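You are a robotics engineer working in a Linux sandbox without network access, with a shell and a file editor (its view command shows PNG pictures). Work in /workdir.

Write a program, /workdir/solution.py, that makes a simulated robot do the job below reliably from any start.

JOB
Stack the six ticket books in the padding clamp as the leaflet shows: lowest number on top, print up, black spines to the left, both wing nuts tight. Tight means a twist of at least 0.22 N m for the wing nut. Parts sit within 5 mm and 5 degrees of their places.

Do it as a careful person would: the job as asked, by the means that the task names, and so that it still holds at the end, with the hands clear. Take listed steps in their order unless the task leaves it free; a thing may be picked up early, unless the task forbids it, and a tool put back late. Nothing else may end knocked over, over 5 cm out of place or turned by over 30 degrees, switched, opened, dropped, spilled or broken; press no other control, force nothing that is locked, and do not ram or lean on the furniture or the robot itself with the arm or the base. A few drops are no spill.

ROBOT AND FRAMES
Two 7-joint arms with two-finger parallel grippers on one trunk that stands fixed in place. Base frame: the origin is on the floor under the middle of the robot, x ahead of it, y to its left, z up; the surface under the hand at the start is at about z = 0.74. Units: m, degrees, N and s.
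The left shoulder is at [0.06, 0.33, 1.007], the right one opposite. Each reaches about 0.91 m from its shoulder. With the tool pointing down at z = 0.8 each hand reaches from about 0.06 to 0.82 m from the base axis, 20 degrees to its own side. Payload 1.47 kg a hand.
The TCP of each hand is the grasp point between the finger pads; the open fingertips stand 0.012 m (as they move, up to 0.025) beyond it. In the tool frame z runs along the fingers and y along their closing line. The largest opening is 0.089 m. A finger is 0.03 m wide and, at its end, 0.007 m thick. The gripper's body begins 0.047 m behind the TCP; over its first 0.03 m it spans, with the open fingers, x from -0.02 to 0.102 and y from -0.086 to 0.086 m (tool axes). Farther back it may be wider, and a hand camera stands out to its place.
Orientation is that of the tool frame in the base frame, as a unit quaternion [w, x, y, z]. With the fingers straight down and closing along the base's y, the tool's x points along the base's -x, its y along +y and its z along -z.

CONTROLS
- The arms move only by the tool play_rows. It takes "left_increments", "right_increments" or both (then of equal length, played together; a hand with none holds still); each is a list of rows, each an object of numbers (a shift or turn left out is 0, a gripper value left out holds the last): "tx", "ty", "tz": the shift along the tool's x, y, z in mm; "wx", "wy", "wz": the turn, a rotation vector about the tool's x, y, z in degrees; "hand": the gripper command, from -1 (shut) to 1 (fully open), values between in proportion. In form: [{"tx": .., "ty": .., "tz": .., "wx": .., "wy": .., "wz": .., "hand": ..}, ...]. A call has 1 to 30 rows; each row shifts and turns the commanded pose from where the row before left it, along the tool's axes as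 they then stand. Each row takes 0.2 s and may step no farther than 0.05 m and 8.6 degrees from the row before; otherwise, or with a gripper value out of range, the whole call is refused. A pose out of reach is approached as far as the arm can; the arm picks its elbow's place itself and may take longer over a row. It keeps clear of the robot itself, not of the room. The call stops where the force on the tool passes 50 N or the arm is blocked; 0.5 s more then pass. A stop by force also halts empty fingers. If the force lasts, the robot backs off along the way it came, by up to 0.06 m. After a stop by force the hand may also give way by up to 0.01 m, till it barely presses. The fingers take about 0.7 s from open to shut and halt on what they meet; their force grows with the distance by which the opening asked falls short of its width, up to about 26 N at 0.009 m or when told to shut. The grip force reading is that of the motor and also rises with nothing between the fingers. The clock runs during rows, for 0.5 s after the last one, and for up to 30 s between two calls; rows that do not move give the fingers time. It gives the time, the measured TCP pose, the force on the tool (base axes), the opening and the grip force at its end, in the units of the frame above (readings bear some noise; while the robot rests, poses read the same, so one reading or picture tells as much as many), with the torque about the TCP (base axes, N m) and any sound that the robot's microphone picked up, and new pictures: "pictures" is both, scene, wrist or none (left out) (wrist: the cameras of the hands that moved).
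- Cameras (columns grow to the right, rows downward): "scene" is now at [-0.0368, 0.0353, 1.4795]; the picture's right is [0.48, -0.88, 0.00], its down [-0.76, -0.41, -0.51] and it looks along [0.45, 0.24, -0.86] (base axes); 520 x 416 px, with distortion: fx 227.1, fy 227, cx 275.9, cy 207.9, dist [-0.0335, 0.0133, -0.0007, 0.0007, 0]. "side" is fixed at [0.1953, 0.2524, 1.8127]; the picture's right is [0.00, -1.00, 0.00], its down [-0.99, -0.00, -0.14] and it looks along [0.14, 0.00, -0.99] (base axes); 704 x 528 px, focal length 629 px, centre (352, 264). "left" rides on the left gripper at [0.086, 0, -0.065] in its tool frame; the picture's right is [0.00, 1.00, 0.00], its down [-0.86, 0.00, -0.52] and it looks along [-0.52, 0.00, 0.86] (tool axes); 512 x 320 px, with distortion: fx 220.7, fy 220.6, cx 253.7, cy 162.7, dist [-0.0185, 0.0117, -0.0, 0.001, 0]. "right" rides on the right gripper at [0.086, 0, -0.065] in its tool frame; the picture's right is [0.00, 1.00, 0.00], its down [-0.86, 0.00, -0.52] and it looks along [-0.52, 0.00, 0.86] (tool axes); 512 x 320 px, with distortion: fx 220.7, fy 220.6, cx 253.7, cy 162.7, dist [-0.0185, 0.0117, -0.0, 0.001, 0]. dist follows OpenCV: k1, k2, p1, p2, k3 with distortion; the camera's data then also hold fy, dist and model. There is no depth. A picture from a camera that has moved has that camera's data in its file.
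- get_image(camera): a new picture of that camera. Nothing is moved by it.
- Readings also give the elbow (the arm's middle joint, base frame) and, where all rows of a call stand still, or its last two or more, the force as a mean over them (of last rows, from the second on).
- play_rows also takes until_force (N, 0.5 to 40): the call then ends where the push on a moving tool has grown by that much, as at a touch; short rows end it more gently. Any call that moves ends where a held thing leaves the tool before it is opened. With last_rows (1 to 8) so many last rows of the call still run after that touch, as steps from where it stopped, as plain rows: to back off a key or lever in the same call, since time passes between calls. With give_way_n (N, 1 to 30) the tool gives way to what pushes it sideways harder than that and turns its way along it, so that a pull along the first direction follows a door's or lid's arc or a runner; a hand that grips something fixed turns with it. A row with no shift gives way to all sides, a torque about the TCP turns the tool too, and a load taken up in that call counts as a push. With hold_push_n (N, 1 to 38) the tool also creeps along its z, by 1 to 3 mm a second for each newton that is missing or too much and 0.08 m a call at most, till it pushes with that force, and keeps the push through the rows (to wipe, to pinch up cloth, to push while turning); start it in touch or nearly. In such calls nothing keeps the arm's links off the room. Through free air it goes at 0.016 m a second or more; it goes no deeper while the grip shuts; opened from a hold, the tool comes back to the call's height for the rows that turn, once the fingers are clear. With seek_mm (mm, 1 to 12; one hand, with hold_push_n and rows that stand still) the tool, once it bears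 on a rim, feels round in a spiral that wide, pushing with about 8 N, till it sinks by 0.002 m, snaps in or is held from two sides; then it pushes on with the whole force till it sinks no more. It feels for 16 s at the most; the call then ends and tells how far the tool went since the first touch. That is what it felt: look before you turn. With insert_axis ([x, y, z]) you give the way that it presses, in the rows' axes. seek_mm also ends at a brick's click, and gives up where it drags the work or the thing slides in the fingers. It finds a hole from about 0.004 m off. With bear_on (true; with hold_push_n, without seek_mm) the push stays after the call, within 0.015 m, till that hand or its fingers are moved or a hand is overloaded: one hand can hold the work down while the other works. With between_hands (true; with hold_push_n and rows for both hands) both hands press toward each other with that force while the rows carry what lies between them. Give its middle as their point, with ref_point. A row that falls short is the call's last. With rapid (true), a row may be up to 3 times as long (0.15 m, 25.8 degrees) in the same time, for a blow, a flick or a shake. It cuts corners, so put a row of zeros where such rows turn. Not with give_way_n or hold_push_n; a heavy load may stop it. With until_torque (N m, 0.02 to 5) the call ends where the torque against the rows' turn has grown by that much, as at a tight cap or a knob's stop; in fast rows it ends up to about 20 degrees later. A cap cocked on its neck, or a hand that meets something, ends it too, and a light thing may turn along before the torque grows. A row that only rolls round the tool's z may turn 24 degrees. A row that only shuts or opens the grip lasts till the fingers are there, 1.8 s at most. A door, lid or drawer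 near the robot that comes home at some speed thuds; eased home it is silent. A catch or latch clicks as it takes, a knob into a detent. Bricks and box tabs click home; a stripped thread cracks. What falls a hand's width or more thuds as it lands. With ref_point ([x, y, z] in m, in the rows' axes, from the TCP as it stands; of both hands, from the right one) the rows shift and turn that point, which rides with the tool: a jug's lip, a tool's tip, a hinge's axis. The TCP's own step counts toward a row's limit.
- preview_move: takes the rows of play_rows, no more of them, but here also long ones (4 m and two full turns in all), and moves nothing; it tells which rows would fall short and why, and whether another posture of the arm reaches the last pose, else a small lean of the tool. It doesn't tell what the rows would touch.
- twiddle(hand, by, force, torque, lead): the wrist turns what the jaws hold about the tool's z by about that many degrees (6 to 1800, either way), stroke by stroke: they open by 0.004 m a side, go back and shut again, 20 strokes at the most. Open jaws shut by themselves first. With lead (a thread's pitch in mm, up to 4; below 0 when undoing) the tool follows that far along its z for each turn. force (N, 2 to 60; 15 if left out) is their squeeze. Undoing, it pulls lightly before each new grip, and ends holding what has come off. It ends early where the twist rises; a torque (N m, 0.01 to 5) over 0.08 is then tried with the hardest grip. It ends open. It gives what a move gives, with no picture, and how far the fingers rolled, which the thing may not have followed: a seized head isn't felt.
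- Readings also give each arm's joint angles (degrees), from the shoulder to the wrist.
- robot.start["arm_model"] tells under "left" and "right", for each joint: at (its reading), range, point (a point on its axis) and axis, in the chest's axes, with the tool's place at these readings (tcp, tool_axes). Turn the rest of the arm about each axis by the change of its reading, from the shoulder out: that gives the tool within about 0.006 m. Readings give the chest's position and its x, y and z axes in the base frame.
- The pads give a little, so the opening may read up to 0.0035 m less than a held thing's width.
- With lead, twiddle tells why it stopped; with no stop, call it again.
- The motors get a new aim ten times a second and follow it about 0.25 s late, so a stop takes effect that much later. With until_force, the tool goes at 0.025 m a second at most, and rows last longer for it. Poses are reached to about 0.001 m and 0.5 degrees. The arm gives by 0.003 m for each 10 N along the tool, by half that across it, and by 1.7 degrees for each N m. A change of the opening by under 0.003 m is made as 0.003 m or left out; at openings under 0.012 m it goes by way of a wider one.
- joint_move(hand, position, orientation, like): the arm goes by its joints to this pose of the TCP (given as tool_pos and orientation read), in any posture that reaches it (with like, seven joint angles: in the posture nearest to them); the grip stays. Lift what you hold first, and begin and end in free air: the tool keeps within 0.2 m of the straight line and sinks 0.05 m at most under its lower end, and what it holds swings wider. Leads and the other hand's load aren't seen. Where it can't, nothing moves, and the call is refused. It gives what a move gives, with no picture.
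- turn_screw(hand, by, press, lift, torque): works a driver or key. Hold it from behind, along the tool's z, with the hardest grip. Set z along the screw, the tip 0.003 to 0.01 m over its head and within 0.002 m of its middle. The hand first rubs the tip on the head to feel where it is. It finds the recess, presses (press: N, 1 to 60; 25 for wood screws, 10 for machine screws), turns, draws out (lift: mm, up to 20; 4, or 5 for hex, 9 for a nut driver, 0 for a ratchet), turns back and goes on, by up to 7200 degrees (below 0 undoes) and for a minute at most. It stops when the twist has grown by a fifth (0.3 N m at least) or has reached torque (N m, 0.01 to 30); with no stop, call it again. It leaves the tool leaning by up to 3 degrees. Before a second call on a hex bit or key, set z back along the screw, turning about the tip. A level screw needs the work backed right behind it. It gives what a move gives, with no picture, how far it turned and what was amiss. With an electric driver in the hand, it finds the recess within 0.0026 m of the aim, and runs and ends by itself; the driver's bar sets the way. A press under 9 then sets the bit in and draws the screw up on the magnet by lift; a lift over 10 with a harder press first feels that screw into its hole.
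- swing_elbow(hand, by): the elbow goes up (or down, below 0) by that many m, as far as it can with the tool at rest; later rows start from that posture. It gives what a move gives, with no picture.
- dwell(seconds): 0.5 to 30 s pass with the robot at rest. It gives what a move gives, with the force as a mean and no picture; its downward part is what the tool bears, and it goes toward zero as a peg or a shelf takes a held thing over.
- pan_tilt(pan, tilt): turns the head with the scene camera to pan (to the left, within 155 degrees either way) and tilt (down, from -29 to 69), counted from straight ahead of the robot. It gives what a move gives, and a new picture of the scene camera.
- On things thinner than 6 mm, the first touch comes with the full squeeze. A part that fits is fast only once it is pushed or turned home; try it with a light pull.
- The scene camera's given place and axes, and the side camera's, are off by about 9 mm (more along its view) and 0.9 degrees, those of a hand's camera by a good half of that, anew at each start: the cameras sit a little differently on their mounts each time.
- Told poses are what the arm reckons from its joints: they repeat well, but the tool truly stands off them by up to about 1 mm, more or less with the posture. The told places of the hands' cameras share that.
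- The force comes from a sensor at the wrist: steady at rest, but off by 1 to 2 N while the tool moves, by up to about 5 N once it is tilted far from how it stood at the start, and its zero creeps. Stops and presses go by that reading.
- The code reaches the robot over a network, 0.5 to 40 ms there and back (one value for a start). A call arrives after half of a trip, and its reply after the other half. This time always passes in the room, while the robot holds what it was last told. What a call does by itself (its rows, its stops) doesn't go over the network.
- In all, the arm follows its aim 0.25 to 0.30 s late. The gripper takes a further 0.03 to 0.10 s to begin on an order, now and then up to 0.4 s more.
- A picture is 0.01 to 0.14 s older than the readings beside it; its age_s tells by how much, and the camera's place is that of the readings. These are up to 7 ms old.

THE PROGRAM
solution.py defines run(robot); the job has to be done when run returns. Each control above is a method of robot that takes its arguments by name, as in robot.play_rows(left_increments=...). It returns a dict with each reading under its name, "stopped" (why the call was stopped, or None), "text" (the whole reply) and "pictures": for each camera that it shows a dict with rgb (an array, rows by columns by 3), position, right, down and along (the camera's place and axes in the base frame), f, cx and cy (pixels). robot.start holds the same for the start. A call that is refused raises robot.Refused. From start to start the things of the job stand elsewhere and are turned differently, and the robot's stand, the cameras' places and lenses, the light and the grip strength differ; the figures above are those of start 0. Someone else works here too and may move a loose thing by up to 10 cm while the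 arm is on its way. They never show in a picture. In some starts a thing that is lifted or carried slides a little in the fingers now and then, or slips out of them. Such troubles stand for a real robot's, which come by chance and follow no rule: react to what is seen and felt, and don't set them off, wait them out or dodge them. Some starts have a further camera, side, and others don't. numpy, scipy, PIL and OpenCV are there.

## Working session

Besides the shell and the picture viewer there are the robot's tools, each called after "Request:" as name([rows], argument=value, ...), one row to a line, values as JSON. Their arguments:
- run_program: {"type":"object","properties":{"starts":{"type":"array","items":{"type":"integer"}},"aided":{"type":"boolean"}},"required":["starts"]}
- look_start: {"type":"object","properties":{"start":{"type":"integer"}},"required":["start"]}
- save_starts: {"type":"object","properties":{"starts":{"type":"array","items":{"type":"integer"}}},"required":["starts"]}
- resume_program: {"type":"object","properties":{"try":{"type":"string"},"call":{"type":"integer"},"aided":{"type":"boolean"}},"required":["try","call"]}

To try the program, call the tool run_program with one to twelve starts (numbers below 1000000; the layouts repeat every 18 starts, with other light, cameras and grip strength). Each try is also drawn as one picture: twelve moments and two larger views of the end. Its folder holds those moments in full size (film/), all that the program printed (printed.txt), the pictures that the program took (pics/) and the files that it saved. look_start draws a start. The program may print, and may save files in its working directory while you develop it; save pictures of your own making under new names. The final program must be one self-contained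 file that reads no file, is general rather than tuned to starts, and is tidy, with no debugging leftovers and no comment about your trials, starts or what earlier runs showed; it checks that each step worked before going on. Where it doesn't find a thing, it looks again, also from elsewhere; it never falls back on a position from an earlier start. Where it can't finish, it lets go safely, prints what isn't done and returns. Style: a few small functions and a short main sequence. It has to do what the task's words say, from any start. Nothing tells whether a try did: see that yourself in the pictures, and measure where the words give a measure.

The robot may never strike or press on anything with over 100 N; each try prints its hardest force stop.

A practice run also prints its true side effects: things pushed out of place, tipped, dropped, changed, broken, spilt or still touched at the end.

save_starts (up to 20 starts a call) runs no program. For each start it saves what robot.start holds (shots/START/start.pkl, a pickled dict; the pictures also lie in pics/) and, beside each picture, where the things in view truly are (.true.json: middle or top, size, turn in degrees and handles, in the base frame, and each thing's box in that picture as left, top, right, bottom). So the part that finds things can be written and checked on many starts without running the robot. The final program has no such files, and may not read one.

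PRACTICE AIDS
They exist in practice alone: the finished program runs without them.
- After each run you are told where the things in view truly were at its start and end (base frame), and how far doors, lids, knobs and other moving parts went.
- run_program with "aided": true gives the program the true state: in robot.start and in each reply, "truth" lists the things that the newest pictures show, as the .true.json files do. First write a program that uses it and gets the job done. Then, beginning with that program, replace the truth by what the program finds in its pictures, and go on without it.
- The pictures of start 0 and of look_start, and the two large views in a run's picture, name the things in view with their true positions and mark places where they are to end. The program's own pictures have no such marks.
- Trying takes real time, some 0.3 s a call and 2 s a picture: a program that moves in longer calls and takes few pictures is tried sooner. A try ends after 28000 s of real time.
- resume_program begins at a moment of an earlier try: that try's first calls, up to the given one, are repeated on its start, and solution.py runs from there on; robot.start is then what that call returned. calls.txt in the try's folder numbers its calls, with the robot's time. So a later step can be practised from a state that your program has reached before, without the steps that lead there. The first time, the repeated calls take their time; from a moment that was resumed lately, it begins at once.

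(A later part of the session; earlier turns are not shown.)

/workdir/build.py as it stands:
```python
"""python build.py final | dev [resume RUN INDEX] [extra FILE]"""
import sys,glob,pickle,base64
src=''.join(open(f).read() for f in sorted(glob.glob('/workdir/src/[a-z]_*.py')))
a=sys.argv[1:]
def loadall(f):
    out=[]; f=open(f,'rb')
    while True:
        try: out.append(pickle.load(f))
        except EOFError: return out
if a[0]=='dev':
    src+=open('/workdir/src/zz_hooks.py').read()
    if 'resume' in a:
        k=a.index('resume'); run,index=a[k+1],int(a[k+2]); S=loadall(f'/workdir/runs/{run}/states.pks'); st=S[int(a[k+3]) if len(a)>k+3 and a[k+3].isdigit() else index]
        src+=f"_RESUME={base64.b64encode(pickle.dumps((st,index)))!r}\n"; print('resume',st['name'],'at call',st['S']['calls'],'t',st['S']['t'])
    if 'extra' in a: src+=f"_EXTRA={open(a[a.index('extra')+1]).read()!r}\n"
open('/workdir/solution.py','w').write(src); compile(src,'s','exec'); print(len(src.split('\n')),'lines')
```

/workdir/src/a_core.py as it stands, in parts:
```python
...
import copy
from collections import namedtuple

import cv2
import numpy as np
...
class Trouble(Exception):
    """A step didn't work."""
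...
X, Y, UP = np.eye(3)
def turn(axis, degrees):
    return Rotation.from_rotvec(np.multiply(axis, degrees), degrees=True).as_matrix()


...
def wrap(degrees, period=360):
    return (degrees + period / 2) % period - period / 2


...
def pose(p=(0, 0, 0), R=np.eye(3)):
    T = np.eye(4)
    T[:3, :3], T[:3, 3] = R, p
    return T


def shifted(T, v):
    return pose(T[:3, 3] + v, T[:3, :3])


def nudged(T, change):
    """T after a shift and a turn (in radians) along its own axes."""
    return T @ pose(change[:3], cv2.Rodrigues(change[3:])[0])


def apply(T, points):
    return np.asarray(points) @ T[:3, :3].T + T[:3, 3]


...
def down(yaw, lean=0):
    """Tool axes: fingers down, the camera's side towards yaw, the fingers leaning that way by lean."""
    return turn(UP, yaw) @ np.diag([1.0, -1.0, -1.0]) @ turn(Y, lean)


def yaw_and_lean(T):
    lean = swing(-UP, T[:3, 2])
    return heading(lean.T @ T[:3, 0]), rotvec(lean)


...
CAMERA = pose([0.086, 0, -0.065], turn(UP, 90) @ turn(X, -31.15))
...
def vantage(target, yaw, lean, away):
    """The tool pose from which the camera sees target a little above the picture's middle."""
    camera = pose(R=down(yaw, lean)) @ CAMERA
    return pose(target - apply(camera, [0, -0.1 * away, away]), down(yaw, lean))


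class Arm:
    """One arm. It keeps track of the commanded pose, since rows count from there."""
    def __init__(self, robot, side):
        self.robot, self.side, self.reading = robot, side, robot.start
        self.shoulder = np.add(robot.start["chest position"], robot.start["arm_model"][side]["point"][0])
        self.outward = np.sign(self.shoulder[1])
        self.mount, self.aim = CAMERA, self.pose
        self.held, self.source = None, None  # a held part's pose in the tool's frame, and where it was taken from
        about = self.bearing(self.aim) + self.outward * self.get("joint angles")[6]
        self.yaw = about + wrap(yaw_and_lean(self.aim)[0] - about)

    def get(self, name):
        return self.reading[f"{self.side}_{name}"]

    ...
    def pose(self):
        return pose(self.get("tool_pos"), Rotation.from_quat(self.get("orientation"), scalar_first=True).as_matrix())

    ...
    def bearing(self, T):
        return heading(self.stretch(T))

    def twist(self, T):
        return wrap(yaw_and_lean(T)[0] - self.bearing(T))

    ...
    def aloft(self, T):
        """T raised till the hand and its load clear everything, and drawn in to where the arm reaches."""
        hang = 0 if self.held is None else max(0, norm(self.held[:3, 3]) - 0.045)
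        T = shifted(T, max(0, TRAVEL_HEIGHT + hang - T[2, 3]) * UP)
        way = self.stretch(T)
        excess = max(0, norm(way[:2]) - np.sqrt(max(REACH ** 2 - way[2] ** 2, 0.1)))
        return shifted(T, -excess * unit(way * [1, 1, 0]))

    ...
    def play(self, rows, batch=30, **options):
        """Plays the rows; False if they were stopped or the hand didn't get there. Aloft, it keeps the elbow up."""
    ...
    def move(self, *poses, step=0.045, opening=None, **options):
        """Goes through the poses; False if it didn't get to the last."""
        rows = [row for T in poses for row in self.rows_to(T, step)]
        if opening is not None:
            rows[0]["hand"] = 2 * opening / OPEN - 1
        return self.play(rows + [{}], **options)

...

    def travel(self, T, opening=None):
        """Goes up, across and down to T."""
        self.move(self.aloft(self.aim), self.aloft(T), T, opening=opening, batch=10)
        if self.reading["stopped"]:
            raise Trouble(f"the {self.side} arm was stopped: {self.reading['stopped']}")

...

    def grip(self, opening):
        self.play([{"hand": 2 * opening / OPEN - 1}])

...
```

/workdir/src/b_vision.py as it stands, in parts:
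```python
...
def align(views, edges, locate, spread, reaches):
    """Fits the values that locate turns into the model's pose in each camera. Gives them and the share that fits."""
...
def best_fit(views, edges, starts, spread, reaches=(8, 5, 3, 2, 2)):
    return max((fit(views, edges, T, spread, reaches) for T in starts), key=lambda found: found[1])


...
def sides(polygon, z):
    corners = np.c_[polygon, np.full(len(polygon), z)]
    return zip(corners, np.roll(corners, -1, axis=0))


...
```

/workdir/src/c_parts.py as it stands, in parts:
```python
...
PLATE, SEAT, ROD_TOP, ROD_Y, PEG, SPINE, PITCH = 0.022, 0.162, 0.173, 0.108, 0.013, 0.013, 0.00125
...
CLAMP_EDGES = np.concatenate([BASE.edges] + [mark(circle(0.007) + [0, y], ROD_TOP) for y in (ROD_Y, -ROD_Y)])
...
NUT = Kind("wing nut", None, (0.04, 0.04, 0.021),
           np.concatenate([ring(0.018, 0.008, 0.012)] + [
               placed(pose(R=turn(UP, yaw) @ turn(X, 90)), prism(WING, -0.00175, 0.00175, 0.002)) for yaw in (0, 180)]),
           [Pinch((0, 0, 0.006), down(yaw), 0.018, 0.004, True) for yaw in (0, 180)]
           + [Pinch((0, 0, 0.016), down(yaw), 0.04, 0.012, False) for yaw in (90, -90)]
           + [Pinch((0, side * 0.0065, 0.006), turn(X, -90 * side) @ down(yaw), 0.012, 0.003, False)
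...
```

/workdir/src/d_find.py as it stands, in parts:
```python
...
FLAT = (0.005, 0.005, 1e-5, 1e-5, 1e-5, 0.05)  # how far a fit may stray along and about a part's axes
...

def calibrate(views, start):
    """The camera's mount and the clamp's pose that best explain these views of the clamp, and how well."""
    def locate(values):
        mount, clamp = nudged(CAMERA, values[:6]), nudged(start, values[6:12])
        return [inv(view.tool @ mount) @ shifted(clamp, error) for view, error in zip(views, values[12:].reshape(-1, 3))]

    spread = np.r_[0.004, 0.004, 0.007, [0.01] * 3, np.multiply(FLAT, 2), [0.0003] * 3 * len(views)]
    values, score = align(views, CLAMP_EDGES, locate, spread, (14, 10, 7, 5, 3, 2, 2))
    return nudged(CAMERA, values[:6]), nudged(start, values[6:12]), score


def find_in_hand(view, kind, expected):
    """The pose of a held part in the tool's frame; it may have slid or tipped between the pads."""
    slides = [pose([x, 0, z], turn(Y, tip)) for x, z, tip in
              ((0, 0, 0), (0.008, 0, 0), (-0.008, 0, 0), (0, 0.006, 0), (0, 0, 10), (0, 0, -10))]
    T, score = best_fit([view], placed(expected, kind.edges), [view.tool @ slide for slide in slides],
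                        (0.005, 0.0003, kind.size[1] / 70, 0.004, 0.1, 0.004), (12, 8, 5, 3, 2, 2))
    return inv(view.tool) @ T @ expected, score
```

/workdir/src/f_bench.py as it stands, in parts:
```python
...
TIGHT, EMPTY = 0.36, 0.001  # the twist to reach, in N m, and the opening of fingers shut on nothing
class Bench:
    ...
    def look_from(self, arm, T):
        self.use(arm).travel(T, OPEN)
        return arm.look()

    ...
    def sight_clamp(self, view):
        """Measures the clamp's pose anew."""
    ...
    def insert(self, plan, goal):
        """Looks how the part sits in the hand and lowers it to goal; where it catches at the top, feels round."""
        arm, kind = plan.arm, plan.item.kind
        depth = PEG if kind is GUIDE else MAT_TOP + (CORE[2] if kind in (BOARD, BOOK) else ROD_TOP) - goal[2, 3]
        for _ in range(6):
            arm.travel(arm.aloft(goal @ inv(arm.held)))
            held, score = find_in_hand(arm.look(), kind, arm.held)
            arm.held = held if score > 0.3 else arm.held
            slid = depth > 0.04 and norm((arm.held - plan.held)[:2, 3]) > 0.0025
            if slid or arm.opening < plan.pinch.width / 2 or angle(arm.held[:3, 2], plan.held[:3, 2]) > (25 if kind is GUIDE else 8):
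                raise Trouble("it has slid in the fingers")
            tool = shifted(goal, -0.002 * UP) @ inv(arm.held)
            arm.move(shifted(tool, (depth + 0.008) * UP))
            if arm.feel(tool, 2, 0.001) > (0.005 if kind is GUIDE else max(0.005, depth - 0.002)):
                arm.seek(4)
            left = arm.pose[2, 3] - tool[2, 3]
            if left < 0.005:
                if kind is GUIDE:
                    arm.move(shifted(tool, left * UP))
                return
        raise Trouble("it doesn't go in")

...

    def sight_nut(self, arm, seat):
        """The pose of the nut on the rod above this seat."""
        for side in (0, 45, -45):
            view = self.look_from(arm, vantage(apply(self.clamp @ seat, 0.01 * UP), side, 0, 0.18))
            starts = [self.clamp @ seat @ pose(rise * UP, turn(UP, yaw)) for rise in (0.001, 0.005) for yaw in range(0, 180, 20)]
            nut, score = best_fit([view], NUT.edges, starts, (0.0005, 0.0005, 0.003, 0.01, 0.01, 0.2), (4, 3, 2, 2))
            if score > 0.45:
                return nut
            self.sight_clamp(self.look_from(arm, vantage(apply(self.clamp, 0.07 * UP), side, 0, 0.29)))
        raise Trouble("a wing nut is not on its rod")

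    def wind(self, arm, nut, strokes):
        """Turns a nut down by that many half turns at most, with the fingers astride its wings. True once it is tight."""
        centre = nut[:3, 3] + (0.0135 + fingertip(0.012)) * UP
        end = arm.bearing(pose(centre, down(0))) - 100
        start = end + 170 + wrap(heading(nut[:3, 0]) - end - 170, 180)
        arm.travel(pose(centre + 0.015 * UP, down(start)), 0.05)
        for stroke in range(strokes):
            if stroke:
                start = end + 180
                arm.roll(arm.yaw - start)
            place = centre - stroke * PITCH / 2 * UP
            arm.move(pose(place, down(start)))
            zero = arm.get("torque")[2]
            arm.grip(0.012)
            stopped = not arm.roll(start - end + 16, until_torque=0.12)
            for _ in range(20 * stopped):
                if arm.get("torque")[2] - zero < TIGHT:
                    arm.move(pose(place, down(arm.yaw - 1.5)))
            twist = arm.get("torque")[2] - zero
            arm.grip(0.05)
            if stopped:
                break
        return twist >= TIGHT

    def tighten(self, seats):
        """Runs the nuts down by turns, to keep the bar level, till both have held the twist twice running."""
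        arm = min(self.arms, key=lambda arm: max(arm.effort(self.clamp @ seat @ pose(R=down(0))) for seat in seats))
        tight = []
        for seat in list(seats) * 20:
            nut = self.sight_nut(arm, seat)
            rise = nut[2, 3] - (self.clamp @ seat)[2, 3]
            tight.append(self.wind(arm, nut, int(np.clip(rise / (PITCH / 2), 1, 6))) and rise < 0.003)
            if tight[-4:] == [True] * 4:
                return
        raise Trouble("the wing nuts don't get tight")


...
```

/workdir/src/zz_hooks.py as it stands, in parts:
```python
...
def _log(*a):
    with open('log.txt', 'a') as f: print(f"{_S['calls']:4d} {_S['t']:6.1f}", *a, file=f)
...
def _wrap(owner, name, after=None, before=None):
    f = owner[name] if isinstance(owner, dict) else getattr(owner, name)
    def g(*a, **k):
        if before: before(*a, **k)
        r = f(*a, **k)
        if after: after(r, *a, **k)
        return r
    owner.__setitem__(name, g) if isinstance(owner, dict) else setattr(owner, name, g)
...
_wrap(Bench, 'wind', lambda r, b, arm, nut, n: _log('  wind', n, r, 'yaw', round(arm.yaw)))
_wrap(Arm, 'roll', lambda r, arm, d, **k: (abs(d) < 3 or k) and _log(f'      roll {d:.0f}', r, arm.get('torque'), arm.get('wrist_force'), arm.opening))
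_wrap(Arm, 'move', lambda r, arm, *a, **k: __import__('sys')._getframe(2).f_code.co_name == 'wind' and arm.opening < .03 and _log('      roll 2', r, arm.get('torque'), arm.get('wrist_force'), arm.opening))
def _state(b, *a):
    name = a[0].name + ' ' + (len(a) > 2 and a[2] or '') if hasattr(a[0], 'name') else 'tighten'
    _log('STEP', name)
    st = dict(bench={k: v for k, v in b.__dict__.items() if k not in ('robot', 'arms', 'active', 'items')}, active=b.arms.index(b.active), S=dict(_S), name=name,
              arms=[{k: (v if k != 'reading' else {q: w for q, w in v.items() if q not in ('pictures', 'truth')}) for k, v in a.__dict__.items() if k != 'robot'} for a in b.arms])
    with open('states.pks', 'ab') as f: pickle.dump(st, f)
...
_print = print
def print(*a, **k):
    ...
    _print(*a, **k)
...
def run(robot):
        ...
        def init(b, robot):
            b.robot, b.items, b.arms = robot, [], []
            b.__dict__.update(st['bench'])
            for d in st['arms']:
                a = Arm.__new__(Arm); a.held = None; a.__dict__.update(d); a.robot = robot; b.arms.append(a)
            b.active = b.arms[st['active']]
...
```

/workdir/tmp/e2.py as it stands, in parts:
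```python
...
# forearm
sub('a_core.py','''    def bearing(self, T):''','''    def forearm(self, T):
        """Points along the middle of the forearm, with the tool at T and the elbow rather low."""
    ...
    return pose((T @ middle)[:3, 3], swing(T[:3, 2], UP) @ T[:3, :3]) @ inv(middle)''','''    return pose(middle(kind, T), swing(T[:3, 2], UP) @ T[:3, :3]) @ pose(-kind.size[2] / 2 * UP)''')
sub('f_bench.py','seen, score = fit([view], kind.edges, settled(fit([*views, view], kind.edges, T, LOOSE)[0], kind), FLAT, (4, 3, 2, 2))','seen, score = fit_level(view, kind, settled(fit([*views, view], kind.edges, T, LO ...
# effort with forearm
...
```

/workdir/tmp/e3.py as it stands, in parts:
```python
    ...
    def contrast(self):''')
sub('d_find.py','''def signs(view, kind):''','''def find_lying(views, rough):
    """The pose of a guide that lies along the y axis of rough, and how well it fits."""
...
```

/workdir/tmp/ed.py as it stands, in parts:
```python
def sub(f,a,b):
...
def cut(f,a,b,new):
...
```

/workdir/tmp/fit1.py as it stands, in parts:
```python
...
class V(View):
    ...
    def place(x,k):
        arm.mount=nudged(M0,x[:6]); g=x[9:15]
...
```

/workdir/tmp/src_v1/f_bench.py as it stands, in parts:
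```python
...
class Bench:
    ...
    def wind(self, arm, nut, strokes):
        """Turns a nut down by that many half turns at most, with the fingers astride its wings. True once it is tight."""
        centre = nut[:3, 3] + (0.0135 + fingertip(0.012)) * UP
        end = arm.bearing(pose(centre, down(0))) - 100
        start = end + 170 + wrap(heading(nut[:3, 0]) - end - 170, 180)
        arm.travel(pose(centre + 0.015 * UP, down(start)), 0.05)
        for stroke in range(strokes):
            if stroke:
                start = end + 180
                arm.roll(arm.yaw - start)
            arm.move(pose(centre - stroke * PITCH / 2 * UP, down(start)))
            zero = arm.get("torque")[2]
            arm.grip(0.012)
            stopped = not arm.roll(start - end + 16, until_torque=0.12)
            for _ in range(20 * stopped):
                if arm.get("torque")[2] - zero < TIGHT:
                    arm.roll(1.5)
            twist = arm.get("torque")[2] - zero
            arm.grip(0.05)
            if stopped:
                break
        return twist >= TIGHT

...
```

```bash
cd /workdir && rm -rf tmp/src_v4 && cp -r src tmp/src_v4 && cd tmp && cat > e1.py <<'EOF'
from ed import *
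# calibration with a stretch
cut('d_find.py','def calibrate(views, start):','def find_in_hand','''def calibrate(views, start):
    """The camera's mount and the clamp's pose that best explain these views of the clamp, and how well.

    Each view may be a little off, and blur may make the clamp look a little narrower or shorter.
    """
    def locate(values):
        mount, clamp = nudged(CAMERA, values[:6]), nudged(start, values[6:12]) @ np.diag([*(1 + values[12:14]), 1, 1])
        return [inv(view.tool @ mount) @ shifted(clamp, error) for view, error in zip(views, values[14:].reshape(-1, 3))]

    spread = np.r_[0.004, 0.004, 0.007, [0.01] * 3, np.multiply(FLAT, 2), 0.005, 0.003, [0.0003] * 3 * len(views)]
    values, score = align(views, CLAMP_EDGES, locate, spread, (14, 10, 7, 5, 3, 2, 2))
    return nudged(CAMERA, values[:6]), nudged(start, values[6:12]), score


''')
sub('f_bench.py','            if left < 0.005:\n','            if left < (0.009 if depth > 0.018 else 0.005):\n')
# arm
cut('a_core.py','        self.mount, self.aim = CAMERA, self.pose\n','    def get(self','''        self.mount, self.rest = CAMERA, pose(self.shoulder + [0.22, 0.19 * self.outward, 0.04], down(0))
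        self.held, self.source = None, None  # a held part's pose in the tool's frame, and where it was taken from
        self.reset_aim()

    def reset_aim(self):
        """Aims at the measured pose; the last joint tells on which full turn the tool's yaw is."""
        self.aim = self.pose
        about = self.bearing(self.aim) + self.outward * self.get("joint angles")[6]
        self.yaw = about + wrap(yaw_and_lean(self.aim)[0] - about)

''')
cut('a_core.py','    def travel(self','    def grip(self','''    def unwind(self):
        """Goes by its joints to a plain posture, high over its resting place."""
        self.move(shifted(self.aloft(self.aim), 0.07 * UP))
        with suppress(self.robot.Refused):
            self.reading = self.robot.joint_move(hand=self.side, position=(self.rest[:3, 3] + 0.05 * UP).tolist(),
                                                 orientation=[0, 1, 0, 0], like=[0, -45, 0, 140, 0, 80, 0])
            self.reset_aim()

    def cross(self, T, opening=None):
        """Goes up, across and down to T. An empty arm that has run a joint to its end unwinds and tries again."""
        for _ in range(2):
            arrived = self.move(self.aloft(self.aim), self.aloft(T), T, opening=opening, batch=10)
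            if arrived or self.reading["stopped"] or self.held is not None or np.abs(self.get("joint angles")[::2]).max() < 170:
                return
            self.unwind()

    def travel(self, T, opening=None):
        self.cross(T, opening)
        if self.reading["stopped"]:
            raise Trouble(f"the {self.side} arm was stopped: {self.reading['stopped']}")

    def park(self):
        self.cross(self.rest)

    def roll(self, degrees, pace=23, **options):
        """Turns the tool clockwise about its own axis; False if that was stopped."""
        count, halfway = int(abs(degrees) / pace) + 1, self.yaw - degrees / 2
        self.aim = self.aim @ pose(R=turn(UP, degrees))
        done = self.play([{"wz": degrees / count}] * count + [{}], **options)
        self.yaw = halfway + wrap(self.yaw - halfway)
        return done

''')
sub('a_core.py','from collections import namedtuple\n','from collections import namedtuple\nfrom contextlib import suppress\n')
cut('f_bench.py','    def sight_nut(self','    def wind(self','''    def sight_nut(self, arm, seat):
        """The pose of the nut on the rod above this seat, seen from two sides. The clamp may have shifted."""
        for side in (-20, 0, 20):
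            self.sight_clamp(self.look_from(arm, vantage(apply(self.clamp, 0.07 * UP), side - 40, 0, 0.29)))
            views = [self.look_from(arm, vantage(apply(self.clamp @ seat, 0.01 * UP), side + yaw, 0, 0.18)) for yaw in (-40, 60)]
            starts = [self.clamp @ seat @ pose(rise * UP, turn(UP, yaw)) for rise in (0, 0.005) for yaw in range(0, 180, 20)]
            nut, score = best_fit(views, NUT.edges, starts, (0.0015, 0.0015, 0.003, 0.01, 0.01, 0.2), (5, 3, 2, 2))
            if score > 0.5:
                return nut
        raise Trouble("a wing nut is not on its rod")

''')
cut('f_bench.py','            place = centre - stroke','            twist = arm.get','''            arm.move(pose(centre - stroke * PITCH / 2 * UP, down(start)))
            zero = arm.get("torque")[2]
            arm.grip(0.012)
            stopped = not arm.roll(start - end + 16, 7, until_torque=0.12)
            for _ in range(30 * stopped):
                if arm.get("torque")[2] - zero < TIGHT:
                    arm.roll(1)
''')
sub('f_bench.py','till both have held the twist twice running."""','till the one, the other and the one again hold the twist."""')
sub('f_bench.py','if tight[-4:] == [True] * 4:','if tight[-3:] == [True] * 3:')
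sub('f_bench.py','and rise < 0.003)','and rise < 0.004)')
sub('f_bench.py','list(seats) * 20','seats * 16')
sub('zz_hooks.py',"lambda r, arm, d, **k: (abs(d) < 3 or k) and _log(f'      roll {d:.0f}'","lambda r, arm, d, *a, **k: (abs(d) < 3 or k) and _log(f'      roll {2 if abs(d) < 3 else d:.0f}'")
cut('zz_hooks.py',"_wrap(Arm, 'move'","def _state","_wrap(Arm, 'unwind', lambda r, arm: _log('  UNWOUND', arm.side, arm.pose[:3, 3], arm.get('joint angles'), arm.get('elbow'), arm.yaw, arm.reading['stopped']))\n")
sub('zz_hooks.py',"a.held = None; a.__dict__","a.held = None; a.rest = pose(d['shoulder'] + [0.22, 0.19 * d['outward'], 0.04], down(0)); a.__dict__")
EOF
python e1.py && cd .. && cat tmp/ex_fresh.py && cat > tmp/ex_unw.py <<'EOF'
def _run(robot):
    arms = [Arm(robot, s) for s in ("left", "right")]
    a = arms[1]
    print(a.get('joint angles'), a.get('elbow'), a.pose[:3, 3])
    a.move(shifted(a.aloft(a.aim), 0.07 * UP))
    try:
        r = robot.joint_move(hand=a.side, position=(a.rest[:3, 3] + 0.05 * UP).tolist(), orientation=[0, 1, 0, 0], like=[0, -45, 0, 140, 0, 80, 0])
        _print(r['text'][:900])
    except robot.Refused as e:
        _print('refused', e)
EOF
python build.py dev extra tmp/ex_unw.py; python -c "
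from scipy.spatial.transform import Rotation as R; import numpy as np; print(R.from_matrix(np.diag([1.,-1,-1])).as_quat(scalar_first=True))"
```

```text
_init0 = Bench.__init__
def _init1(b, robot):
    _init0(b, robot)
    for a in b.arms:
        a.reading = robot.start; a.aim = a.pose; a.held = None
        about = a.bearing(a.aim) + a.outward * a.get("joint angles")[6]
        a.yaw = about + wrap(yaw_and_lean(a.aim)[0] - about)
Bench.__init__ = _init1
1326 lines
[0. 1. 0. 0.]
```

Request:
resume_program(try="035_start69", call=45)

```text
start 69: the program ran to its end; ended at 93 s after 2 calls; force stops 0; side effects: none; picture: runs/036_start69/film.png
truly, at the start (base frame, m): corner guide middle [0.573, -0.002, 0.819], turned -90.0 degrees; corner guide middle [0.573, -0.072, 0.819], turned -90.0 degrees; orange ticket book middle [0.344, 0.43, 0.76], turned -90.0 degrees; blue ticket book middle [0.422, -0.05, 0.76], turned -90.0 degrees; green ticket book middle [0.501, 0.43, 0.76], turned -90.0 degrees; pink ticket book middle [0.422, 0.43, 0.76], turned -90.0 degrees; yellow ticket book middle [0.344, -0.05, 0.76], turned -90.0 degrees; white ticket book middle [0.58, 0.43, 0.76], turned -90.0 degrees; pressing board middle [0.501, -0.05, 0.758], turned -90.0 degrees; pressing board middle [0.52, 0.19, 0.758], turned -90.0 degrees; top bar middle [0.581, 0.19, 0.758], turned -90.0 degrees; steel collar middle [0.578, 0.545, 0.756], turned 100.0 degrees; steel collar middle [0.496, -0.191, 0.756], turned 44.0 degrees; wing nut middle [0.471, 0.589, 0.751], turned -10.0 degrees; wing nut middle [0.362, -0.156, 0.763], turned -153.0 degrees; padding clamp base middle [0.417, 0.19, 0.839], turned -90.0 degrees
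truly, at the end (base frame, m): corner guide middle [0.573, -0.002, 0.819], turned -90.0 degrees; corner guide middle [0.573, -0.072, 0.819], turned -90.0 degrees; orange ticket book middle [0.344, 0.43, 0.76], turned -90.0 degrees; blue ticket book middle [0.422, -0.05, 0.76], turned -90.0 degrees; green ticket book middle [0.501, 0.43, 0.76], turned -90.0 degrees; pink ticket book middle [0.422, 0.43, 0.76], turned -90.0 degrees; yellow ticket book middle [0.344, -0.05, 0.76], turned -90.0 degrees; white ticket book middle [0.58, 0.43, 0.76], turned -90.0 degrees; pressing board middle [0.501, -0.05, 0.758], turned -90.0 degrees; pressing board middle [0.52, 0.19, 0.758], turned -90.0 degrees; top bar middle [0.581, 0.19, 0.758], turned -90.0 degrees; steel collar middle [0.578, 0.545, 0.756], turned 100.0 degrees; steel collar middle [0.496, -0.191, 0.756], turned 44.0 degrees; wing nut middle [0.471, 0.589, 0.751], turned -10.0 degrees; wing nut middle [0.362, -0.156, 0.763], turned -153.0 degrees
[0] [175.2, -50.8, -94.0, 83.2, -48.9, 82.5, 100.4] [0.2931, -0.2969, 1.189] [0.4 0.1 1. ]
time: 93.2
left_tool_pos: [0.2795, 0.5202, 1.0469]
left_orientation: [-0.001, 1.0, 0.0, -0.002]
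left_wrist_force: [-0.3, -0.1, -0.3]
left_torque: [0.01, -0.03, 0.01]
left_width: 0.0888
left_finger_force: 0.0
left_joint angles: [-1.7, -43.5, -27.2, 135.7, -18.5, 84.9, -20.4]
left_elbow: [-0.1081, 0.3493, 1.2521]
right_tool_pos: [0.2798, -0.5205, 1.0967]
right_orientation: [-0.002, 1.0, -0.001, 0.002]
right_wrist_force: [-0.1, 0.3, -0.5]
right_torque: [-0.04, -0.02, 0.0]
right_width: 0.0888
right_finger_force: 0.0
right_joint angles: [-6.0, -40.4, -22.7, 127.0, -14.3, 91.0, -23.8]
right_elbow: [-0.0941, -0.334, 1.2619]
chest position: [-0.0, -0.0001, 1.007]
chest axes: [[1.0, 0.0, 0.0], [0.0, 1.0, 0.0], [0.0, 0.0, 1.0]]
head pan, tilt: [16.5, 56.7]
sim 93s calls 2 views 0 real 3s cpu 0s
```

```bash
cd /workdir && python build.py dev
```

```text
1325 lines
```

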